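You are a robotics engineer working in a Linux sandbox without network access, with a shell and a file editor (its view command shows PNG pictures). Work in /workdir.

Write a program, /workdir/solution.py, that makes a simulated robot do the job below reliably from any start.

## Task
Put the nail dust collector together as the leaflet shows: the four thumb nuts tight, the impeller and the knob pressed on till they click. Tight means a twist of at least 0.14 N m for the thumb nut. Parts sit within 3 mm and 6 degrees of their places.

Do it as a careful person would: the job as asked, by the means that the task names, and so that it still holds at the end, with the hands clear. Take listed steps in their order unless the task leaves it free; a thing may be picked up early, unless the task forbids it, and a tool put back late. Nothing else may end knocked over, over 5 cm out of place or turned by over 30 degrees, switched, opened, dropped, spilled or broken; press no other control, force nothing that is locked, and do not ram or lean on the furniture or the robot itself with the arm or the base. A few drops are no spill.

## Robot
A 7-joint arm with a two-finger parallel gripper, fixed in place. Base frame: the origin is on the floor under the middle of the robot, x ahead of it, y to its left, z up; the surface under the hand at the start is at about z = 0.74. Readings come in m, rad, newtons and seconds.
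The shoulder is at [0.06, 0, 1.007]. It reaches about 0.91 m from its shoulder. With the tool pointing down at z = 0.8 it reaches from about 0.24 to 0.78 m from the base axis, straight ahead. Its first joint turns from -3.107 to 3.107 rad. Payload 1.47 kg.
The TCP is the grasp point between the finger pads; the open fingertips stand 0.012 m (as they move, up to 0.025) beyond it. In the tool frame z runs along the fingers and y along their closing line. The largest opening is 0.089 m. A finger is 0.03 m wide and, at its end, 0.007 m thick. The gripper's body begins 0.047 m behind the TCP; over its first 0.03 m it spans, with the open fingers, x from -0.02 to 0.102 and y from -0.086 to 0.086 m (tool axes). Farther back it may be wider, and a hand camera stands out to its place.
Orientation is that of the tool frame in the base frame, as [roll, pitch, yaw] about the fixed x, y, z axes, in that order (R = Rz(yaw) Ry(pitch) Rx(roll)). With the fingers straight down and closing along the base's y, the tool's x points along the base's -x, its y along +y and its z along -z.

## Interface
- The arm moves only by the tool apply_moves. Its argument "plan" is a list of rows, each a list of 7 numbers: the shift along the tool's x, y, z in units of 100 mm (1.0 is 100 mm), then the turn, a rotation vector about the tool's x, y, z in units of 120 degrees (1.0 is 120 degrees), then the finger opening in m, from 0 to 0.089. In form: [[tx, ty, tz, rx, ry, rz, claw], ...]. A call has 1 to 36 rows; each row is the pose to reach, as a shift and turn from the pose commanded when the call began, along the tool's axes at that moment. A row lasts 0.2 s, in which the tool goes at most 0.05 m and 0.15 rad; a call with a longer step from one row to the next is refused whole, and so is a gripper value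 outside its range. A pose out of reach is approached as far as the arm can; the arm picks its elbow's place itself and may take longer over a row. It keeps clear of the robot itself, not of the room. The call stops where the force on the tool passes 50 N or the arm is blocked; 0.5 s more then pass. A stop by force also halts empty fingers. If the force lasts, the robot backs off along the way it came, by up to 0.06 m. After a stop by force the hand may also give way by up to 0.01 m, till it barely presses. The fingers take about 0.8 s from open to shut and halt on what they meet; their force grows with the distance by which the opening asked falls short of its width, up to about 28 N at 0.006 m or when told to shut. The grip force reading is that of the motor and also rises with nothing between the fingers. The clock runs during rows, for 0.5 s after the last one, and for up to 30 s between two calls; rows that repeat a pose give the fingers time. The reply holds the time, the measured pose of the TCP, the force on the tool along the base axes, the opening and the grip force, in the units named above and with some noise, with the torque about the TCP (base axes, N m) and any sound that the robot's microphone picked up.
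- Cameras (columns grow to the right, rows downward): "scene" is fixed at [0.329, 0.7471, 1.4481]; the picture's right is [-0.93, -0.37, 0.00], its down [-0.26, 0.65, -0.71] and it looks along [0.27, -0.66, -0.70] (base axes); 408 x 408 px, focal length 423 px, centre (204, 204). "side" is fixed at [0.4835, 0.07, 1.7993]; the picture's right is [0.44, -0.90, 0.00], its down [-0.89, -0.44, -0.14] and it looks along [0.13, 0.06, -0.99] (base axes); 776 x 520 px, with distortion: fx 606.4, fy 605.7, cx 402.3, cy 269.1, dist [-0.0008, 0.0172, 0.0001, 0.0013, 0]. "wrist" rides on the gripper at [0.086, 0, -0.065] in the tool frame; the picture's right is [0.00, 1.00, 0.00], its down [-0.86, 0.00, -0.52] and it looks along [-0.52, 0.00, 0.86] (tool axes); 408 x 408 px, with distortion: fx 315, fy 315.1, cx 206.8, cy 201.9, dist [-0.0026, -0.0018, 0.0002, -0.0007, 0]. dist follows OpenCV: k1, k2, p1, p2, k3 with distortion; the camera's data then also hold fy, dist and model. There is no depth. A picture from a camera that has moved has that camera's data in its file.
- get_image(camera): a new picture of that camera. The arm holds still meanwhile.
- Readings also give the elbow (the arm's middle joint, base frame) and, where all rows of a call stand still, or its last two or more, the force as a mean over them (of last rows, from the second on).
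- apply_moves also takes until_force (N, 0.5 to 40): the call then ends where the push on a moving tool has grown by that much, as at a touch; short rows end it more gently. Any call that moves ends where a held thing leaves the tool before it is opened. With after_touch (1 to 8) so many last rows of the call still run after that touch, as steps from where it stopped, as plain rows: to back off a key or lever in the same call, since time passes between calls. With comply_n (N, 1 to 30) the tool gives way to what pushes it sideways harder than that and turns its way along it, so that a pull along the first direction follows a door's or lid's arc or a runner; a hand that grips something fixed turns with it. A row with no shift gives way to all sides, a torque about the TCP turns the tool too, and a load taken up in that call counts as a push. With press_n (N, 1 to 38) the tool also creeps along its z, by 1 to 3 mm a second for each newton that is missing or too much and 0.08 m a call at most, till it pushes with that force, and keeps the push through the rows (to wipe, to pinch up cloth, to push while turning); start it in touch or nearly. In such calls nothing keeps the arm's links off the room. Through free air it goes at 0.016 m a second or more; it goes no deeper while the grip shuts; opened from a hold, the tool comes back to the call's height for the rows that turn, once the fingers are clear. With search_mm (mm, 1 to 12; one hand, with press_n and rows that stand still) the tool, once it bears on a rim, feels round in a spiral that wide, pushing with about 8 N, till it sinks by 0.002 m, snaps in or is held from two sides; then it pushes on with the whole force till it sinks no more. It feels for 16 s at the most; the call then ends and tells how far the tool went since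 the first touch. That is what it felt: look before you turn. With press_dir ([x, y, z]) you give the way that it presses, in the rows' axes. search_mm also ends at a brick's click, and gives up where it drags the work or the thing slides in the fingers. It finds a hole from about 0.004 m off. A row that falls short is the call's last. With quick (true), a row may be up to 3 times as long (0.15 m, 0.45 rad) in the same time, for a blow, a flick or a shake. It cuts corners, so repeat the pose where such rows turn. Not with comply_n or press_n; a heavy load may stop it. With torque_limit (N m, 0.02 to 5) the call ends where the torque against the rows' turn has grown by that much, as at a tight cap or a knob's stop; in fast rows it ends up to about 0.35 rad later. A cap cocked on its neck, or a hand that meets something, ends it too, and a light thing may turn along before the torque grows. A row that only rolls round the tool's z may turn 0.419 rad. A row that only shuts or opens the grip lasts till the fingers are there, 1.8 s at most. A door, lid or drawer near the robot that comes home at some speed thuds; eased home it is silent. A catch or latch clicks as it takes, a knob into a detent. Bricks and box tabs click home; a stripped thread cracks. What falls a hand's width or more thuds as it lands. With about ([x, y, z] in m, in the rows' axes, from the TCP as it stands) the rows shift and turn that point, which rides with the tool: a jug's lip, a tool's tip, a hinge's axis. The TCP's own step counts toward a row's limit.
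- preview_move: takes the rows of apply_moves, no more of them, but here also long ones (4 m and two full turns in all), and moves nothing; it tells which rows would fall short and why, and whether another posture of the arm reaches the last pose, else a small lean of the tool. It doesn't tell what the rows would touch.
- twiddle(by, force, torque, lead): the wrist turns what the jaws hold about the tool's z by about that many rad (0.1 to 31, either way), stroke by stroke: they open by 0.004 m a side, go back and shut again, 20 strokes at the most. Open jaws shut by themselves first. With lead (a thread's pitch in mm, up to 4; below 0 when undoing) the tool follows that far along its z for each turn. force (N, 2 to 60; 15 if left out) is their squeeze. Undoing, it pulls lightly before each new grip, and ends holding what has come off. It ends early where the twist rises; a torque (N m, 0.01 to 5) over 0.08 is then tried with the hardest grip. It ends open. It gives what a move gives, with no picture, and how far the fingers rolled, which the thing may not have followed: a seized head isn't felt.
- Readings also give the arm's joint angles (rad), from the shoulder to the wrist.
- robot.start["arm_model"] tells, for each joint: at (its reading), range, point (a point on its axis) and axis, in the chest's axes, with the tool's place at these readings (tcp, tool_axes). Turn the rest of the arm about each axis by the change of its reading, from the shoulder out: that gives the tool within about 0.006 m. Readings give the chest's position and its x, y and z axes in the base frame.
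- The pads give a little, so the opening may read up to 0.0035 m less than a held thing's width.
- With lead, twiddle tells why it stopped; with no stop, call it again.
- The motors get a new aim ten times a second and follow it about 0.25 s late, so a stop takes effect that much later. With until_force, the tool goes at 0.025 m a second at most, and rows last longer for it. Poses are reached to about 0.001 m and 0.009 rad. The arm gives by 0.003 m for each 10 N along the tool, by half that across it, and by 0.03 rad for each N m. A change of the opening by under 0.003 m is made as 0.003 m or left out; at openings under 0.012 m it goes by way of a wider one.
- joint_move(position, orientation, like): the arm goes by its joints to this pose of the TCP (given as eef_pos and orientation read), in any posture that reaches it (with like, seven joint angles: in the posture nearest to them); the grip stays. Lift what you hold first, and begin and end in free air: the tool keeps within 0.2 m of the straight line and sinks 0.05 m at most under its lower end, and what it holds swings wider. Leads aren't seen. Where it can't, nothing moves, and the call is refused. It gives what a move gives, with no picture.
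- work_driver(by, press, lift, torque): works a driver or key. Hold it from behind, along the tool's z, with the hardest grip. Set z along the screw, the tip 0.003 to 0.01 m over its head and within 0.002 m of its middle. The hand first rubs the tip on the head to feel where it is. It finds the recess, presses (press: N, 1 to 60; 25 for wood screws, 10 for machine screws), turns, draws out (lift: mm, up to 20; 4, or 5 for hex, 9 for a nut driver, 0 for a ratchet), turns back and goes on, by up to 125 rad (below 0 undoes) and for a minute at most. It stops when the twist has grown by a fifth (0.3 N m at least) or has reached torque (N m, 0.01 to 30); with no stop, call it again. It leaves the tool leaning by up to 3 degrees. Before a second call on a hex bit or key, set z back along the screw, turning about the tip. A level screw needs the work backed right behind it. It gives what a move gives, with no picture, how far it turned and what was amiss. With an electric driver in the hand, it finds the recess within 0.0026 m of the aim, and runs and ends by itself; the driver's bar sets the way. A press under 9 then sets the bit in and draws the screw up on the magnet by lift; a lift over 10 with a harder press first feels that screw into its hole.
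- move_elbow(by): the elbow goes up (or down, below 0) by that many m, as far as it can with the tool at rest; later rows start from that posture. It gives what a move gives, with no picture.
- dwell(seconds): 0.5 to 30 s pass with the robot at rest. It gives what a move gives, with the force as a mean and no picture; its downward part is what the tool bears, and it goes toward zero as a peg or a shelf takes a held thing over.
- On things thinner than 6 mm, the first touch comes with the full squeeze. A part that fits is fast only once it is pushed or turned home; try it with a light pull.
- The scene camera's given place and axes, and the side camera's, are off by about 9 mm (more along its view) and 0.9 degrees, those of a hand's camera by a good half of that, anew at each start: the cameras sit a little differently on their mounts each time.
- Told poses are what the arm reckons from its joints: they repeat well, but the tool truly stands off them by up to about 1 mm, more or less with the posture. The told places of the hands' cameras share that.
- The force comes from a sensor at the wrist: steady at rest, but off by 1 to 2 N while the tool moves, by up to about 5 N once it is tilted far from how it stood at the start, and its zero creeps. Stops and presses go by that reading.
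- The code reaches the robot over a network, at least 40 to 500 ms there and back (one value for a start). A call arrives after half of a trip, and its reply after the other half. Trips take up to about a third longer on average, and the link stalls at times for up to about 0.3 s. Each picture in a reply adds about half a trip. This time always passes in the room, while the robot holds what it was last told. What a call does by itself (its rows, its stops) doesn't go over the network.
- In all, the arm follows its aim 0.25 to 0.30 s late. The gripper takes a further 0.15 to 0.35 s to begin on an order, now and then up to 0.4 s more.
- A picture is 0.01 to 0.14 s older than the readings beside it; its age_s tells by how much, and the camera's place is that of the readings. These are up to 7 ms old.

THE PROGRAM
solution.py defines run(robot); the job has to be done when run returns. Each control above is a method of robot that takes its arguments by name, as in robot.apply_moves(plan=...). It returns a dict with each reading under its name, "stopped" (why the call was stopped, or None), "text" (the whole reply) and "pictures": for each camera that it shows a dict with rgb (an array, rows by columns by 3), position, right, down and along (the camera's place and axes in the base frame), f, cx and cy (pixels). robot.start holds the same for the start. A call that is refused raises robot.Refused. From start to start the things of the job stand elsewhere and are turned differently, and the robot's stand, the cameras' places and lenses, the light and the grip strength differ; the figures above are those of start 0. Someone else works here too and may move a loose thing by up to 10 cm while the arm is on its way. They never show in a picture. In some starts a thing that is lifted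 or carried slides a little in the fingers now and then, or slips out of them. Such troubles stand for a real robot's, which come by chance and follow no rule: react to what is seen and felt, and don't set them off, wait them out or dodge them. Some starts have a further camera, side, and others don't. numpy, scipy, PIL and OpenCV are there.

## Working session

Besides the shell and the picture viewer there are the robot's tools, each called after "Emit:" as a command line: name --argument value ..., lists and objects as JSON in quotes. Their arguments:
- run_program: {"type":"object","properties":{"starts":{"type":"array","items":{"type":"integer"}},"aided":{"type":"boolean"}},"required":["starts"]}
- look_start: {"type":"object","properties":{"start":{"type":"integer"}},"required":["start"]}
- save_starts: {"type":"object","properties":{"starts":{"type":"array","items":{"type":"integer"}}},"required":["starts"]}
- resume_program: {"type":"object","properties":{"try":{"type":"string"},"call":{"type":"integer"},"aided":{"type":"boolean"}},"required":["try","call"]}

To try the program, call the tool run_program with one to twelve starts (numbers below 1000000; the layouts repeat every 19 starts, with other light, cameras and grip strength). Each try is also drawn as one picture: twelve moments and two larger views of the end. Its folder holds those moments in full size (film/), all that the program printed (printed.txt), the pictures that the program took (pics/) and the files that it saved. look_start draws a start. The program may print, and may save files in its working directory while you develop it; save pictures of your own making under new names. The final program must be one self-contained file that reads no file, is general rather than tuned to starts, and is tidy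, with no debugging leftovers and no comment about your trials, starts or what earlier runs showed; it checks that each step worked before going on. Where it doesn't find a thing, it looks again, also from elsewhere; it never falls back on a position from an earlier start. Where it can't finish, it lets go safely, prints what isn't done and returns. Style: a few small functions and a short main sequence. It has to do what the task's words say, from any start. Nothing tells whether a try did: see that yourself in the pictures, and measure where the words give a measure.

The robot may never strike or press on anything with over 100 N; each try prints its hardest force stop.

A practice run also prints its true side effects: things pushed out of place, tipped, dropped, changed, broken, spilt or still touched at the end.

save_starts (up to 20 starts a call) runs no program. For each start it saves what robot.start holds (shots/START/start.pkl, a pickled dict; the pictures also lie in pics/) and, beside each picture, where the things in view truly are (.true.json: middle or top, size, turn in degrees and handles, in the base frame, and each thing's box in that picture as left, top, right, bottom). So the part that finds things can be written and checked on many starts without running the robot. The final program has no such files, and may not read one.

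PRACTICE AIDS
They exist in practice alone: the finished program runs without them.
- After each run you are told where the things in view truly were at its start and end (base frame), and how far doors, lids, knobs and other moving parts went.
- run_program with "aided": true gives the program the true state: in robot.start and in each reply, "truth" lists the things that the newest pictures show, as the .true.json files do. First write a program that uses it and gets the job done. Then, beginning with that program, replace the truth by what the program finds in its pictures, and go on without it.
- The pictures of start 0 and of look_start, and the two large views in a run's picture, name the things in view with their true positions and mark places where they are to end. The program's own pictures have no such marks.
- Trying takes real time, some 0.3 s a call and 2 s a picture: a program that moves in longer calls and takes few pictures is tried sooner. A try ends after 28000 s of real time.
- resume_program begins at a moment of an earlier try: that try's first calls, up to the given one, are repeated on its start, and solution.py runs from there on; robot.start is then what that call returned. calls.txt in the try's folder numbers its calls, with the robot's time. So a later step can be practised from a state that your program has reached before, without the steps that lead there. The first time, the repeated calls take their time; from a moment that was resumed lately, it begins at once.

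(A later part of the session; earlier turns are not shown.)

```bash
cd /workdir && wc -l src/*.py && cat src/a_geometry.py src/b_parts.py
```

```text
   73 src/a_geometry.py
  207 src/b_parts.py
   73 src/c_hand.py
  305 src/d_vision.py
  131 src/e_arm.py
   96 src/f_plan.py
  159 src/g_job.py
  146 src/h_handle.py
  206 src/i_steps.py
 1396 total
"""Assembles the nail dust collector: sleeves, fan frame, thumb nuts, impeller, cover, filter, grille, knob."""
from copy import copy
from dataclasses import dataclass
from functools import lru_cache
from itertools import product

import cv2
import numpy as np
from scipy.optimize import least_squares
from scipy.spatial.transform import Rotation

MM = 0.001
DEG = np.pi / 180
UP = np.array([0.0, 0.0, 1.0])
FINGERS_DOWN = np.diag([1.0, -1.0, -1.0, 1.0])
inverse = np.linalg.inv
norm = np.linalg.norm


class Trouble(Exception):
    """A step did not go as planned."""


# ---------------------------------------------------------------- poses

def pose(xyz=(0, 0, 0), yaw=0.0, lean=0.0):
    """A 4 x 4 pose whose x axis has the given heading and is raised by lean."""
    result = np.eye(4)
    result[:3, :3] = Rotation.from_euler("ZY", [yaw, -lean]).as_matrix()
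    result[:3, 3] = xyz
    return result


def nudge(step):
    """The pose of a shift and a rotation vector."""
    result = pose(step[:3])
    result[:3, :3] = Rotation.from_rotvec(step[3:]).as_matrix()
    return result


def gap(start, end):
    """The shift and rotation vector from one pose to another, in the axes of the first."""
    between = inverse(start) @ end
    return np.r_[between[:3, 3], Rotation.from_matrix(between[:3, :3]).as_rotvec()]


def raised(where, height):
    return pose((0, 0, height)) @ where


def levelled(where, height):
    return pose((*where[:2, 3], height), heading(where))


def apply(where, points):
    return points @ where[:3, :3].T + where[:3, 3]


def heading(where):
    return np.arctan2(where[1, 0], where[0, 0])


def tilt(where):
    return np.arccos(min(1.0, abs(where[2, 2])))


def wrap(angle, period=2 * np.pi):
    return (angle + period / 2) % period - period / 2


def unit(vector):
    return vector / np.maximum(norm(vector, axis=-1, keepdims=True), 1e-9)



# ---------------------------------------------------------------- shapes

@dataclass
class Prism:
    """An upright cylinder (half is its radius) or box (half its two sides), in mm."""
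    half: tuple
    low: float = -np.inf
    high: float = np.inf
    at: tuple = (0, 0)

    def distance(self, points):
        u, v, z = points[..., 0] - self.at[0], points[..., 1] - self.at[1], points[..., 2]
        if len(self.half) == 1:
            side = np.hypot(u, v) - self.half[0]
        else:
            side = np.maximum(abs(u) - self.half[0], abs(v) - self.half[1])
        return np.maximum(side, np.maximum(self.low - z, z - self.high))

    def rims(self, face):
        """Points round both rims, and the way out at each; an open end has its rim at 0 or at face."""
        if len(self.half) == 1:
            angles = np.linspace(0, 2 * np.pi, int(12 + 2.4 * self.half[0]), endpoint=False)
            out = np.c_[np.cos(angles), np.sin(angles)]
            plan = out * self.half
        else:
            plan, out = [], []
            for axis, sign in product((0, 1), (-1, 1)):
                for along in np.linspace(-1, 1, int(self.half[1 - axis] / 3) + 2):
                    out.append(np.roll([sign, 0], axis))
                    plan.append(np.roll([sign, along], axis) * self.half)
        levels = np.nan_to_num([self.low, self.high], neginf=0, posinf=face)
        points = np.vstack([np.c_[np.add(plan, self.at), np.full(len(plan), z)] for z in levels])
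        return points, np.tile(np.c_[out, np.zeros(len(out))], (2, 1))


class Hole(Prism):
    """A prism that is cut out of those before it."""


class Bulk(Prism):
    """A prism that stands for something without plain edges."""


class Rounded(Prism):
    """A prism whose upper rim is plain only where it faces away from the camera."""


@dataclass
class Tint:
    """A colour and its spread: logarithms of red to green, of blue to green and of green, less the board's."""
    middle: tuple
    spread: tuple

    def likeness(self, tones):
        return np.exp(-0.5 * (((tones - np.float32(self.middle)) / np.float32(self.spread)) ** 2).sum(axis=-1))


class Shape:
    """A body of prisms, with points on its hull and on its sharp level edges."""

    def __init__(self, prisms):
        self.prisms, self.face = prisms, prisms[0].high * MM
        rims = [(type(prism), *prism.rims(prisms[0].high)) for prism in prisms]
        self.hull = np.vstack([points for sort, points, _ in rims if sort is not Hole]) * MM
        self.height, self.radius = self.hull[:, 2].max(), norm(self.hull[:, :2], axis=1).max()
        points, out, facing = map(np.vstack, zip(*((points, out, out * (sort is Rounded) * (points[:, 2:] > 0))
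                                                   for sort, points, out in rims if sort is not Bulk)))
        filled = sum(self.distance((points + 0.2 * (a * out + b * UP)) * MM) < 0 for a, b in product((-1, 1), (-1, 1)))
        sharp = filled % 2 == 1
        self.edges, self.tangents, self.facing = points[sharp] * MM, np.cross(UP, out[sharp]), facing[sharp]

    def distance(self, points):
        """How far points lie outside the body."""
        points, result = points / MM, np.inf
        for prism in self.prisms:
            own = prism.distance(points)
            result = np.maximum(result, -own) if type(prism) is Hole else np.minimum(result, own)
        return result * MM


@dataclass
class Hold:
    """Where a part can be gripped: the fingers' lowest place (mm), their heading and the width between them.

    inset scales how far from the pads' edge the part is taken; play is how much wider the fingers open."""
    place: tuple
    turn: float
    width: float
    cost: float = 0.0
    inset: float = 1.0
    play: float = 9.0

    @property
    def opening(self):
        return (self.width + self.play) * MM


def pinches(width, levels, turn=0.0):
    """Holds across a small part: low and central, or for tight places narrow, higher up and at the pads' edges."""
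    askew = 4 * abs(np.sin(2 * turn))
    return [Hold((0, 0, levels[0]), turn, width, askew)] + [
        Hold((0, 0, level), turn, width, askew + 5 + 3 * rank + 4 * abs(inset - 1), inset, 4.5)
        for rank, level in enumerate(levels) for inset in (1.0, 0.5, 1.5, 0.15, 1.85)]


class Kind(Shape):
    """One kind of part, with its frame in its foot. It looks the same after a turn by period (0: any).

    It is lifted by its holds and may be dragged by its handles."""

    def __init__(self, name, count, tint, period, prisms, holds=(), handles=()):
        super().__init__(prisms)
        self.name, self.count, self.tint, self.period, self.upright = name, count, tint, period, self
        self.holds, self.handles = holds, [*holds, *handles]


class Toppled(Kind):
    """A small round part that has gone over towards x by a quarter turn from the way it stood before."""

    def __init__(self, before, period):
        self.name, self.upright, self.before, self.period = before.name, before.upright, before, period
        self.height = np.ptp(before.hull[:, 0])
        self.roll = pose((-before.height / 2, 0, self.height / 2), lean=-np.pi / 2)
        self.hull, self.edges = apply(self.roll, before.hull), apply(self.roll, before.edges)
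        self.tangents, self.facing = before.tangents @ self.roll[:3, :3].T, before.facing
        self.radius, levels = norm(self.hull[:, :2], axis=1).max(), (1.8, 0.42 * self.height / MM)
        self.holds = self.handles = [hold for turn in np.arange(0, (period or 0.02) - 0.01, 22.5 * DEG) for hold in
                                     pinches(np.ptp(self.hull @ pose(yaw=turn)[:3, 1]) / MM, levels, turn)]

    def distance(self, points):
        return self.before.distance(apply(inverse(self.roll), points))


@dataclass(eq=False)
class Part:
    kind: Shape
    pose: np.ndarray

    @property
    def middle(self):
        return apply(self.pose, UP * self.kind.height / 2)

    @property
    def hull(self):
        return apply(self.pose, self.kind.hull)

    def distance(self, points):
        return self.kind.distance(apply(inverse(self.pose), points))

    def clearance(self, others):
        """The narrowest gap to any of the others."""
        own = self.hull
        low, high = own.min(axis=0) - 20 * MM, own.max(axis=0) + 20 * MM
        near = [other for other in others if all((other.hull.max(axis=0) > low) & (other.hull.min(axis=0) < high))]
        return min([20 * MM] + [min(self.distance(other.hull).min(), other.distance(own).min()) for other in near])


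# ---------------------------------------------------------------- the parts (x to the right, y to the back)

CORNERS = [(u * 41.25, v * 41.25) for u, v in ((-1, 1), (1, -1), (1, 1), (-1, -1))]
FAN, SPINDLE = (-18, 0), (70, -30)
BOARD_THICKNESS, BOARD_HALF = 8 * MM, (0.28, 0.5)
STUDS = [(FAN[0] + u, v) for u, v in CORNERS]
COPPER = Tint((0.42, 0.0, 0.1), (0.12, 0.08, 0.8))


def pin(low, high, at=(0, 0)):
    return [Bulk((2.7,), low, high - 1.5, at), Prism((1.8,), high - 3, high, at)]


BASE = Kind("base", 1, Tint((0.16, 0.14, 0.15), (0.06, 0.06, 0.35)), 2 * np.pi, [
    Prism((88.2, 73.2), 17, 20.2), Bulk((89.5, 74.5), 0, 18.5), Prism((91.2, 76.2), 12, 17.1),
    Prism((94.5, 79.5), 1.5, 11), Prism((15.7, 34.7), 21, 33.6, (66, 0)), *sum((pin(20, 68, at) for at in STUDS), [])])
SLEEVE = Kind("sleeve", 4, Tint((-0.5, 0.6, -0.2), (0.25, 0.2, 0.8)), 0, [
    Prism((7.7,), 0, 12), Hole((3.3,))], pinches(16, (1.8, 7)))
FRAME = Kind("fan frame", 1, Tint((0.15, 0.12, -1.1), (0.1, 0.1, 0.5)), np.pi / 2, [
    Prism((46,), 0, 25), *(Prism((7.2,), 0, 25, at) for at in CORNERS),
    *(Bulk((5,), 0, 25, (0.84 * u, 0.84 * v)) for u, v in CORNERS), Hole((42.8,)),
    *(Hole((3.3,), at=at) for at in CORNERS), Bulk((43, 2), 0, 3), Bulk((2, 43), 0, 3), Bulk((16,), 0, 4),
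    Prism((15.3,), 0, 7.5), *pin(7.5, 19)],
    [Hold((0, 0, 9), turn * DEG, 5) for turn in range(0, 90, 15)],
    [Hold((43.2, 0, 7), side * np.pi / 2, 6) for side in (-1, 1)])
NUT = Kind("thumb nut", 4, Tint((0.4, -0.9, 0.0), (0.2, 0.45, 1.0)), 0, [
    Prism((11.1,), 3.2, 12), Prism((7,), 0, 12), Hole((3.1,))], pinches(23, (2.2, 7)))
IMPELLER = Kind("impeller", 1, Tint((0.82, -0.28, -0.1), (0.17, 0.15, 0.8)), 0, [
    Bulk((40,), 0, 14), Rounded((16,), 0, 26)], [Hold((0, 0, 16.5), 0, 32)])
COVER = Kind("cover", 1, Tint((0.17, 0.08, 0.65), (0.06, 0.05, 0.3)), 2 * np.pi, [
    Prism((94.8, 79.8), 0, 91.6), Hole((61.8, 61.8), low=63, at=FAN),
    Hole((52.6, 52.6), high=63, at=FAN), Hole((92, 77), high=61), *pin(91, 102.5, SPINDLE)],
    [Hold((u, v, 68), turn + flip, width, cost) for flip in (0, np.pi) for u, v, turn, width, cost in (
        (69.5, 0, np.pi / 2, 51, 0), (-87.5, 0, np.pi / 2, 15, 3), (0, 71, 0, 18, 1), (0, -71, 0, 18, 1))],
    [Hold((u, side * v, 82), turn + flip, width) for flip in (0, np.pi) for side in (-1, 1) for u, v, turn, width in (
        (69.5, 45, np.pi / 2, 51), (-87.5, 45, np.pi / 2, 15), (27, 71, 0, 18), (-63, 71, 0, 18))])
FILTER = Kind("filter", 1, Tint((-0.15, 0.3, -0.5), (0.15, 0.1, 0.6)), np.pi, [
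    Prism((60.9, 60.9), 0.4, 19.7), *(Hole((27.1, 57.1), at=(u, 0)) for u in (-30.1, 30.1)), Bulk((58, 58), 0, 7)],
    [Hold((0, 0, 9), np.pi / 2, 6), *(Hold((30, 59, 9), flip, 4, 20) for flip in (0, np.pi))])
GRILLE = Kind("grille", 1, COPPER, np.pi, [
    Prism((60.7, 60.7), 3, 5.6), *(Hole((26.3, 55.3), at=(u, 0)) for u in (-29.1, 29.1)), Bulk((56, 56), 0, 5),
    *(Prism((56, 1.8), 4, 5.6, (0, v)) for v in (-24, 24)), Bulk((3, 16), 5, 20)], [Hold((0, 0, 7.6), np.pi / 2, 6)])
KNOB = Kind("knob", 1, COPPER, 0, [
    Prism((11.1,), 10, 16.8), Bulk((11.9,), 0, 15.5), Prism((11.9,), 0, 1), Hole((3.5,), high=9)], pinches(24, (3, 9)))
KINDS = [BASE, COVER, FILTER, GRILLE, FRAME, IMPELLER, SLEEVE, NUT, KNOB]
LYING = [Toppled(SLEEVE, np.pi), Toppled(NUT, 2 * np.pi), Toppled(KNOB, 2 * np.pi)]
UPTURNED_NUT, UPTURNED_KNOB = (Toppled(kind, 0) for kind in LYING[1:])
TOPPLED = LYING + [UPTURNED_NUT, UPTURNED_KNOB]
```

```bash
cd /workdir && cat src/c_hand.py src/d_vision.py
```

```text
# ---------------------------------------------------------------- the robot's build

SHOULDER = np.array([0.06, 0.0, 1.007])
UPPER_ARM, FOREARM = 0.2977, 0.3512
WIDE_OPEN = 0.089
PAD = 15 * MM
LENS, SIGHT = np.array([0.086, 0.0, -0.065]), np.array([-0.517, 0.0, 0.856])

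# Points on the outline of an open fingertip as the hand camera sees it, and the way out at each (tool frame, mm).
OUTLINE = np.array([*((x, 44.5, 10.9, 0, -1, 0) for x in range(-10, 11, 4)),
                    *((16.2, y, 9.8, 1, 0, 1) for y in (48.0, 48.7, 49.4, 50.1)),
                    *((16.2, 51.4, z, 0, 1, 0) for z in (1, 3, 5, 7))])


def fingertip(opening):
    """How far the fingertips stand beyond the TCP."""
    return np.interp(opening, [0, 0.016, 0.03, 0.05, 0.07, 0.089], [24.2, 25.1, 24.9, 22.7, 18.8, 12.3]) * MM


def fingers(opening):
    """Boxes round both fingers and their knuckles, in the tool's frame."""
    tip = fingertip(opening) / MM
    return [Prism((wide, thick / 2), tip - back, tip - front, (0, side * (opening / MM + thick) / 2))
            for side in (-1, 1) for wide, thick, front, back in ((15, 7, 0, 7.2), (15, 13.5, 7.2, 44), (18, 41, 44, 95))]


@lru_cache
def hand(opening):
    return Shape(fingers(opening) + [Prism((22, 55), -77, -47), Prism((37, 55), -150, -77),
                                     Prism((9, 20), -150, -95, (-46, 0)), Prism((28, 20), -105, -47, (88, 0))])


def grip_pose(hold, lean):
    """The tool in the part's frame; a leaning tool grips with the low corners of its fingertips."""
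    inward = hold.inset * min(PAD, 1.7 * MM / max(np.sin(lean), 1e-6))
    place = np.multiply(hold.place, MM) + UP * inward * abs(np.sin(lean))
    return pose(place, hold.turn, lean) @ FINGERS_DOWN @ pose((PAD - inward, 0, -fingertip(hold.width * MM)))


def azimuth(point):
    return np.arctan2(point[1] - SHOULDER[1], point[0] - SHOULDER[0])


HOME = pose((0.45, 0.15, 1.03), azimuth((0.45, 0.15))) @ FINGERS_DOWN


def posture(tool):
    """Joint angles for a tool pose with the elbow up, and the reach that is left over."""
    along = tool[:3, 2]
    flange = tool[:3, 3] - 0.247 * along - SHOULDER
    forearm = unit(flange)
    for _ in range(8):
        outward = unit(forearm - (forearm @ along) * along)
        wrist = flange - 0.076 * outward
        swing = np.arctan2(wrist[1], wrist[0])
        bend = np.arccos(np.clip((wrist @ wrist - UPPER_ARM ** 2 - FOREARM ** 2) / (2 * UPPER_ARM * FOREARM), -1, 1))
        lift = np.arctan2(norm(wrist[:2]), wrist[2]) - 0.1773
        lift -= np.arctan2(FOREARM * np.sin(bend), UPPER_ARM + FOREARM * np.cos(bend))
        forearm = pose(yaw=swing, lean=np.pi / 2 - lift - bend - 0.4)[:3, 0]
    across, hinge = pose(yaw=swing)[:3, 1], np.cross(forearm, along)
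    joints = [swing, lift, 0.0, bend + 0.4,
              np.arctan2(np.cross(across, hinge) @ forearm, across @ hinge),
              np.arccos(np.clip(forearm @ along, -1, 1)),
              np.arctan2(np.cross(outward, tool[:3, 0]) @ along, outward @ tool[:3, 0])]
    return np.array(joints), UPPER_ARM + FOREARM - norm(wrist)


def reachable(tool, spare=8 * MM):
    """Whether the arm gets there well clear of its limits and of a stretched wrist."""
    joints, left = posture(tool)
    return left > spare and joints[3] < 2.72 and abs(joints[4]) < 1.9 and joints[5] > 0.3 and abs(joints[6]) < 2.7


# ---------------------------------------------------------------- seeing

CELL = 2 * MM


class View:
    """A picture with its camera; mount corrects the camera's given place."""

    def __init__(self, picture, mount=np.eye(4), tool=None, opening=0.0):
        self.told = pose(picture["position"])
        self.told[:3, :3] = Rotation.from_matrix(np.c_[picture["right"], picture["down"], picture["along"]]).as_matrix()
        self.camera, self.tool = self.told @ mount, tool
        self.focus = np.array([picture["f"], picture.get("fy", picture["f"])])
        self.centre = np.array([picture["cx"], picture["cy"]])
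        self.dist = picture.get("dist", np.zeros(5))
        rgb = cv2.GaussianBlur(picture["rgb"].astype(np.float32), (0, 0), 0.6)
        red, green, blue = np.log(rgb + 4).transpose(2, 0, 1)
        self.tones = np.dstack([red - green, blue - green, green])
        self.slopes = [cv2.Scharr(rgb, -1, *way) / 32 for way in ((1, 0), (0, 1))]
        self.clear = np.ones(rgb.shape[:2], np.float32)
        if tool is not None:
            self.clear = self.without([apply(tool, box.rims(0)[0] * MM) for box in fingers(opening)]).clear

    def without(self, hulls):
        """The view with these bodies blanked out."""
        view, clear = copy(self), self.clear.copy()
        for hull in hulls:
            cv2.fillConvexPoly(clear, cv2.convexHull(self.project(hull).round().astype(np.int32)), 0)
        view.clear = cv2.erode(clear, np.ones((7, 7)), borderValue=0)
        return view

    def project(self, points):
        local = apply(inverse(self.camera), points)
        flat = np.clip(local[..., :2] / np.maximum(local[..., 2:], 0.01), -1.5, 1.5)
        k1, k2, p1, p2 = self.dist[:4]
        square = (flat ** 2).sum(axis=-1, keepdims=True)
        scale = 1 + k1 * square + k2 * square ** 2 + 2 * (flat @ [[p2], [p1]])
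        return (flat * scale + square * [p2, p1]) * self.focus + self.centre

    def sees(self, points, parts):
        """Which points lie in the picture with no finger and no part before them."""
        seen = sample(self.clear, self.project(points)[None])[0] > 0.9
        steps = np.r_[0.8, 1.6, np.arange(3, 30, 2), np.arange(30, 140, 4)] * MM
        rays = points[:, None] + unit(self.camera[:3, 3] - points)[:, None] * steps[:, None]
        for part in parts:
            near = (norm(rays - part.middle, axis=-1) < part.kind.radius + part.kind.height / 2) & seen[:, None]
            inside = np.zeros_like(near)
            inside[near] = part.distance(rays[near]) < -0.1 * MM
            seen &= ~inside.any(axis=1)
        return seen


def sample(image, pixels):
    return cv2.remap(image, pixels.astype(np.float32), None, cv2.INTER_LINEAR)


def edge_strips(part, view, others, motions, reach):
    """Across each visible edge point: how edge-like the picture is, and how far each motion shifts the point."""
    points, tangents = apply(part.pose, part.kind.edges), part.kind.tangents @ part.pose[:3, :3].T
    plain = ((points - view.camera[:3, 3]) @ part.pose[:3, :3] * part.kind.facing).sum(axis=1) >= 0
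    seen = plain & view.sees(points, [part] + others)
    points, tangents = points[seen], tangents[seen]
    if not len(points):
        return np.zeros((0, len(reach))), np.zeros((0, len(motions)))
    pixels = view.project(points)
    along = unit(view.project(points + tangents * MM) - pixels)
    across = along[:, ::-1] * (1, -1)
    shifts = [((view.project(apply(motion, points)) - pixels) * across).sum(axis=1) for motion in motions]
    strips = pixels[:, None] + across[:, None] * reach[:, None]
    slopes = np.stack([sum(sample(slope, strips + along[:, None] * k) for k in (-1.5, 0, 1.5)) / 3
                       for slope in view.slopes], axis=-1)
    strength = norm(np.einsum("nsck,nk->nsc", slopes, across), axis=2)
    strength -= norm(np.einsum("nsck,nk->nsc", slopes, along), axis=2)
    return np.maximum(strength, 0) * sample(view.clear, strips), np.transpose(shifts)


def edge_peaks(strength, reach):
    """Where in the strips the edges lie, to a fraction of a pixel, and how much each counts."""
    before, after = np.roll(strength, 1, axis=1), np.roll(strength, -1, axis=1)
    peak = (strength > before) & (strength >= after) & (strength > 1.2)
    places = reach + 0.25 * (after - before) / np.maximum(2 * strength - before - after, 1e-9)
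    return places, peak * strength / (strength + 3)


def fit(part, views, others, spread, axes=np.eye(4)):
    """Lays the part's edges on those in the views and tells which share of them was met.

    spread is how far the part may be off along and about the given axes, in mm and degrees."""
    frame = pose(part.middle) @ pose(-axes[:3, 3]) @ axes
    spread = np.multiply(spread, [MM] * 3 + [DEG] * 3)
    start, state, reach = part.pose, np.zeros(6), np.arange(-30, 30.1, 0.5)
    draws = np.random.default_rng(0).normal(size=(1500, 6))

    def motion(amounts):
        return frame @ nudge(amounts * spread) @ inverse(frame)

    for scale in (1.0, 0.3, 0.0):
        small = [motion(state + 0.01 * step) @ inverse(motion(state)) for step in np.eye(6)]
        strength, shifts = map(np.vstack, zip(*(edge_strips(part, view, others, small, reach) for view in views)))
        if len(shifts) < 10:
            part.pose = start
            return 0.0
        shifts, rows = shifts * 100, np.arange(len(shifts))
        places, weights = edge_peaks(strength, reach)
        if scale:
            blur = max(0.8, 0.25 * scale * np.median(norm(shifts, axis=1)))
            near = np.max([np.roll(weights, k, axis=1) * np.exp(-k * k / (8 * blur ** 2)) for k in range(-16, 17)], axis=0)
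            trials = draws * scale
            columns = np.clip((trials @ shifts.T - reach[0]) * 2 + 0.5, 0, len(reach) - 1).astype(int)
            step = trials[np.argmax(near[rows, columns].mean(axis=1) - 0.004 * ((state + trials) ** 2).sum(axis=1))]
        else:
            step = np.zeros(6)
            for blur in (1.5, 1.5, 1.0, 1.0, 0.7, 0.7, 0.7):
                near = weights * np.exp(-0.5 * ((places - (shifts @ step)[:, None]) / blur) ** 2)
                pull = shifts.T * near.max(axis=1)
                step = np.linalg.solve(pull @ shifts + np.eye(6), pull @ places[rows, near.argmax(axis=1)] - state)
        state = state + step
        part.pose = motion(state) @ start
    return np.mean(near.max(axis=1) > 0.15)


def table_map(centre, half, cell):
    """A grid of points at the centre's height."""
    x, y = np.meshgrid(*(np.arange(-size, size + cell / 2, cell) for size in half), indexing="ij")
    return np.dstack([x, y, 0 * x]) + centre


def find_board(views, centre, half):
    """Two opposite corners of the green board, and its tones."""
    grid, cells, tones = table_map(centre, half, 5 * MM), [], []
    for view in views:
        pixels = view.project(grid)
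        tone, seen = sample(view.tones, pixels), sample(view.clear, pixels) > 0.9
        green = cv2.medianBlur(-tone[..., :2].mean(axis=2), 5)
        mask = seen & (green > 0.075) & (green < 0.25) & (abs(tone[..., 0] - tone[..., 1] + 0.06) < 0.2)
        mask = cv2.morphologyEx(mask.astype(np.uint8), cv2.MORPH_OPEN, np.ones((5, 5))) > 0
        cells.append(grid[mask])
        tones.append(tone[mask])
    cells = np.vstack(cells)
    if len(cells) < 500:
        raise Trouble("the work board is not in sight")
    cells = cells[np.all(abs(cells - np.median(cells, axis=0))[:, :2] < BOARD_HALF, axis=1)]
    return np.percentile(cells, [0.3, 99.7], axis=0), np.median(np.vstack(tones), axis=0)


@lru_cache(maxsize=None)
def template(kind, yaw):
    """A grid in the plane of the kind's upper face, and weights: above 0 on that face, below 0 just beside it."""
    patch = table_map(UP * kind.face, [np.ceil(kind.radius / CELL + 5) * CELL] * 2, CELL)
    turned = apply(pose(yaw=-yaw), patch)
    face = (kind.distance(turned - UP * MM) < 0) & (kind.distance(turned + UP * MM) > 0)
    border = (cv2.dilate(face.astype(np.uint8), np.ones((9, 9))) > 0) & ~face
    return patch, face / face.sum() - 0.6 * border / border.sum()


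def likely_poses(kind, views, board_tones, centre, half, count):
    """The level poses at which the kind's colour fills its upper face and ends there, with their scores."""
    grid, likeness, seen, found = table_map(centre, half, CELL), 0, 0, []
    for view in views:
        pixels = view.project(grid + UP * kind.face)
        clear = sample(view.clear, pixels)
        likeness, seen = likeness + clear * kind.tint.likeness(sample(view.tones, pixels) - board_tones), seen + clear
    likeness = (likeness / (seen + 0.01)).astype(np.float32)
    for yaw in np.arange(0, kind.period or 0.01, 5 * DEG):
        score = cv2.filter2D(likeness, -1, template(kind, yaw)[1], borderType=0)
        peaks = np.argwhere((score == cv2.dilate(score, np.ones((9, 9)))) & (score > 0.08))
        found += [(score[i, j], pose(grid[i, j], yaw)) for i, j in peaks]
    return distinct(kind, found, count)


def sloping_pose(kind, views, board_tones, where):
    """The pose near a level one, at any slope, at which the kind's colour fills its upper face best."""
    (patch, weights), random = template(kind, 0.0), np.random.default_rng(0)
    picks = random.choice(weights.size, 300, p=abs(weights.ravel()) / abs(weights).sum())
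    points, signs = patch.reshape(-1, 3)[picks] - UP * kind.face, np.sign(weights.ravel()[picks])
    maps = [(view.clear * kind.tint.likeness(view.tones - board_tones)).astype(np.float32) for view in views]
    face, steps = where @ pose(UP * kind.face), np.zeros((1, 6))
    for scale in 0.7 ** np.arange(10):
        steps = random.choice(steps, 1200) + scale * random.normal(0, (0.01, 0.01, 0.02, 0.3, 0.3, 0.15), (1200, 6))
        moved = apply(face, points @ Rotation.from_rotvec(-steps[:, 3:]).as_matrix() + steps[:, None, :3])
        scores = sum(sample(cv2.GaussianBlur(likeness, (0, 0), 6 * scale), view.project(moved)) @ signs
                     for likeness, view in zip(maps, views))
        steps = steps[np.argsort(-scores)[:25]]
    return face @ nudge(steps[0]) @ pose(-UP * kind.face)


def distinct(kind, scored, count):
    """The best of the scored poses that differ clearly from one another."""
    kept = []
    for score, where in sorted(scored, key=lambda entry: -entry[0]):
        if len(kept) < count and not any(norm(step[:3]) < 15 * MM and abs(wrap(step[5], kind.period or 1)) < 20 * DEG
                                         for step in (gap(other, where) for _, other in kept)):
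            kept.append((score, where))
    return kept


def recognise(kind, views, others, board_tones, centre, half):
    """The parts of a kind that lie about the centre, the surest first."""
    found, loose = [], 1 if kind.period else 0
    for colour, where in likely_poses(kind, views, board_tones, centre, half, kind.count + 3):
        part = Part(kind, where)
        if all(other.distance(where[:3, 3] + 3 * MM * UP) > 0 for other in others):
            found.append((fit(part, views, others, (3, 3, 0.7, 1.5 * loose, 1.5 * loose, 3 * loose)) + colour / 2, part))
    sure = []
    for score, part in sorted(found, key=lambda entry: -entry[0]):
        if score > 0.8 and all(norm(part.middle - other.middle) > 1.5 * kind.radius for other in sure):
            sure.append(part)
    return sure


def unexplained(kind, views, others):
    """The views without the known parts that have much the same colour as this kind."""
    hulls = [part.hull for part in others if kind.tint.likeness(np.float32(part.kind.upright.tint.middle)) > 0.1]
    return [view.without(hulls) for view in views]


def rests(part, others, board):
    """Whether the part could lie there: on the table, the board or another part, and inside none."""
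    foot, room = part.hull[:, 2].min() - board[0, 2], part.clearance(others)
    beside = np.any((part.hull < board[0])[:, :2] | (part.hull > board[1])[:, :2])
    on_table = foot > -BOARD_THICKNESS * beside - 4 * MM and board[0, 0] - 0.05 < part.middle[0] < board[1, 0] + 0.05
    return on_table and (foot < 3 * MM or room < 4 * MM) and room > -3 * MM


def settle(part, views, others, board):
    """Moves a fallen part on to the surface that lies within a few mm of its foot, and fits it again there."""
    foot, rises = np.r_[part.middle[:2], part.hull[:, 2].min()], np.arange(5, -5, -0.2) * MM
    plumb = foot + rises[:, None] * UP
    solid = np.any([plumb[:, 2] < board[0, 2] - BOARD_THICKNESS] + [other.distance(plumb) < 0 for other in others], axis=0)
    if solid.any() and not solid[0]:
        part.pose = raised(part.pose, rises[solid.argmax()])
        fit(part, views, others, (1, 1, 0.1, 0, 0, 2 if part.kind.period else 0))


def attitudes(kind, views, board_tones, where):
    """Ways in which a part may lie where its colour was seen, each with the tilt that is left open (degrees)."""
    ways = [way for way in TOPPLED if way.upright is kind]
    if not ways:
        return [(Part(kind, where), 2), (Part(kind, sloping_pose(kind, views, board_tones, where)), 4)]
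    middle = apply(where, 0.85 * kind.face * UP)
    return [(Part(way, pose(middle, yaw * DEG, lean * DEG) @ pose(-UP * way.height / 2)), give)
            for way in [kind] + ways for lean, give in ((0, 0), (0, 8), (28, 8), (-28, 8))
            for yaw in range(0, 360 if lean or way.period else 1, 30)]


def recognise_fallen(kind, views, others, board, board_tones, guess):
    """The part near a guessed pose as seen from two sides, at any height and whichever way up; None if there is none."""
    plain, patches, found = unexplained(kind, views, others), [], [(0.72, None)]
    for level in board[0, 2] + np.arange(-16, 105, 4) * MM:
        patches += likely_poses(kind, plain, board_tones, np.r_[guess[:2, 3], level], [kind.radius + 0.07] * 2, 2)
    places = sorted(patches, key=lambda patch: -patch[0])[:4] if kind.period else distinct(kind, patches, 2)
    ways = [way for _, where in places for way in attitudes(kind, plain, board_tones, where)]
    for part, give in [(Part(kind, guess), 0)] + ways:
        share = fit(part, views, others, (2, 2, 3, give, give, 12 if part.kind in LYING else give))
        if rests(part, others, board):
            found.append((share - 0.01 * give + 0.08 * (part.kind in TOPPLED), part))
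    return max(found, key=lambda entry: entry[0])[1]


def sight_marks(views, board_tones, centre, half):
    """The tops of the sleeves and nuts: their rough places, and each one's pixel in each view."""
    marks, sightings = [], []
    for view, kind in product(views, (SLEEVE, NUT)):
        for part in recognise(kind, [view], [], board_tones, centre, half):
            top = apply(part.pose, UP * kind.face)
            if all(norm(mark - top[:2]) > 15 * MM for mark in marks):
                marks.append(top[:2])
            sightings.append((view, np.argmin(norm(marks - top[:2], axis=1)), kind.face, view.project(top)))
    return marks, sightings


def sight_fingertips(views):
    """The middle of each open fingertip's dark outline, as a point and as the pixel where it is seen."""
    view, sightings = views[0], []
    slopes = np.mean([np.dstack(np.gradient(view.tones[..., 2])[::-1]) for view in views], axis=0)
    for side in (-1, 1):
        points, out = (apply(view.tool, rows * (1, side, 1) * MM) for rows in (OUTLINE[:, :3], OUTLINE[:, 3:]))
        pixels = view.project(points)
        across = unit(view.project(points + out - view.tool[:3, 3]) - pixels)
        for reach in (30, 1.5):
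            shifts = np.array(list(product(np.linspace(-reach, reach, 61), repeat=2)))
            pixels = pixels + shifts[np.argmax((sample(slopes, pixels + shifts[:, None]) * across).sum(axis=(1, 2)))]
        sightings.append((points.mean(axis=0), view.project(points.mean(axis=0)) + (pixels - view.project(points))[0]))
    return sightings


def calibrate(views, marks, sightings, height):
    """The camera's mount, the fingers' offset from the told TCP and the board's height on which all sightings agree."""
    def errors(state, tips, scale):
        places, offset = state[9:].reshape(-1, 2), views[0].tool[:3, :2] @ state[6:8]
        for view in views:
            view.camera = view.told @ nudge(state[:6])
        misses = [view.project(np.r_[places[mark], state[8] + face]) - pixel for view, mark, face, pixel in sightings]
        return np.r_[np.arcsinh(np.ravel(misses) / scale), state[3:6] * 20, state[6:8] / MM, (state[8] - height) * 50,
                     np.ravel([views[0].project(point + offset) - pixel for point, pixel in tips]) * 10]

    state = np.r_[np.zeros(8), height, np.ravel(marks)]
    for scale in (3.0, 0.5, 0.5):
        result = least_squares(errors, state, x_scale=MM, args=(sight_fingertips(views), scale))
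        state = result.x
    if len(sightings) < len(marks) + 10 or np.median(abs(result.fun)) > 1.5:
        raise Trouble("the hand camera's place could not be measured")
    return nudge(state[:6]), pose((*state[6:8], 0)), state[8]
```

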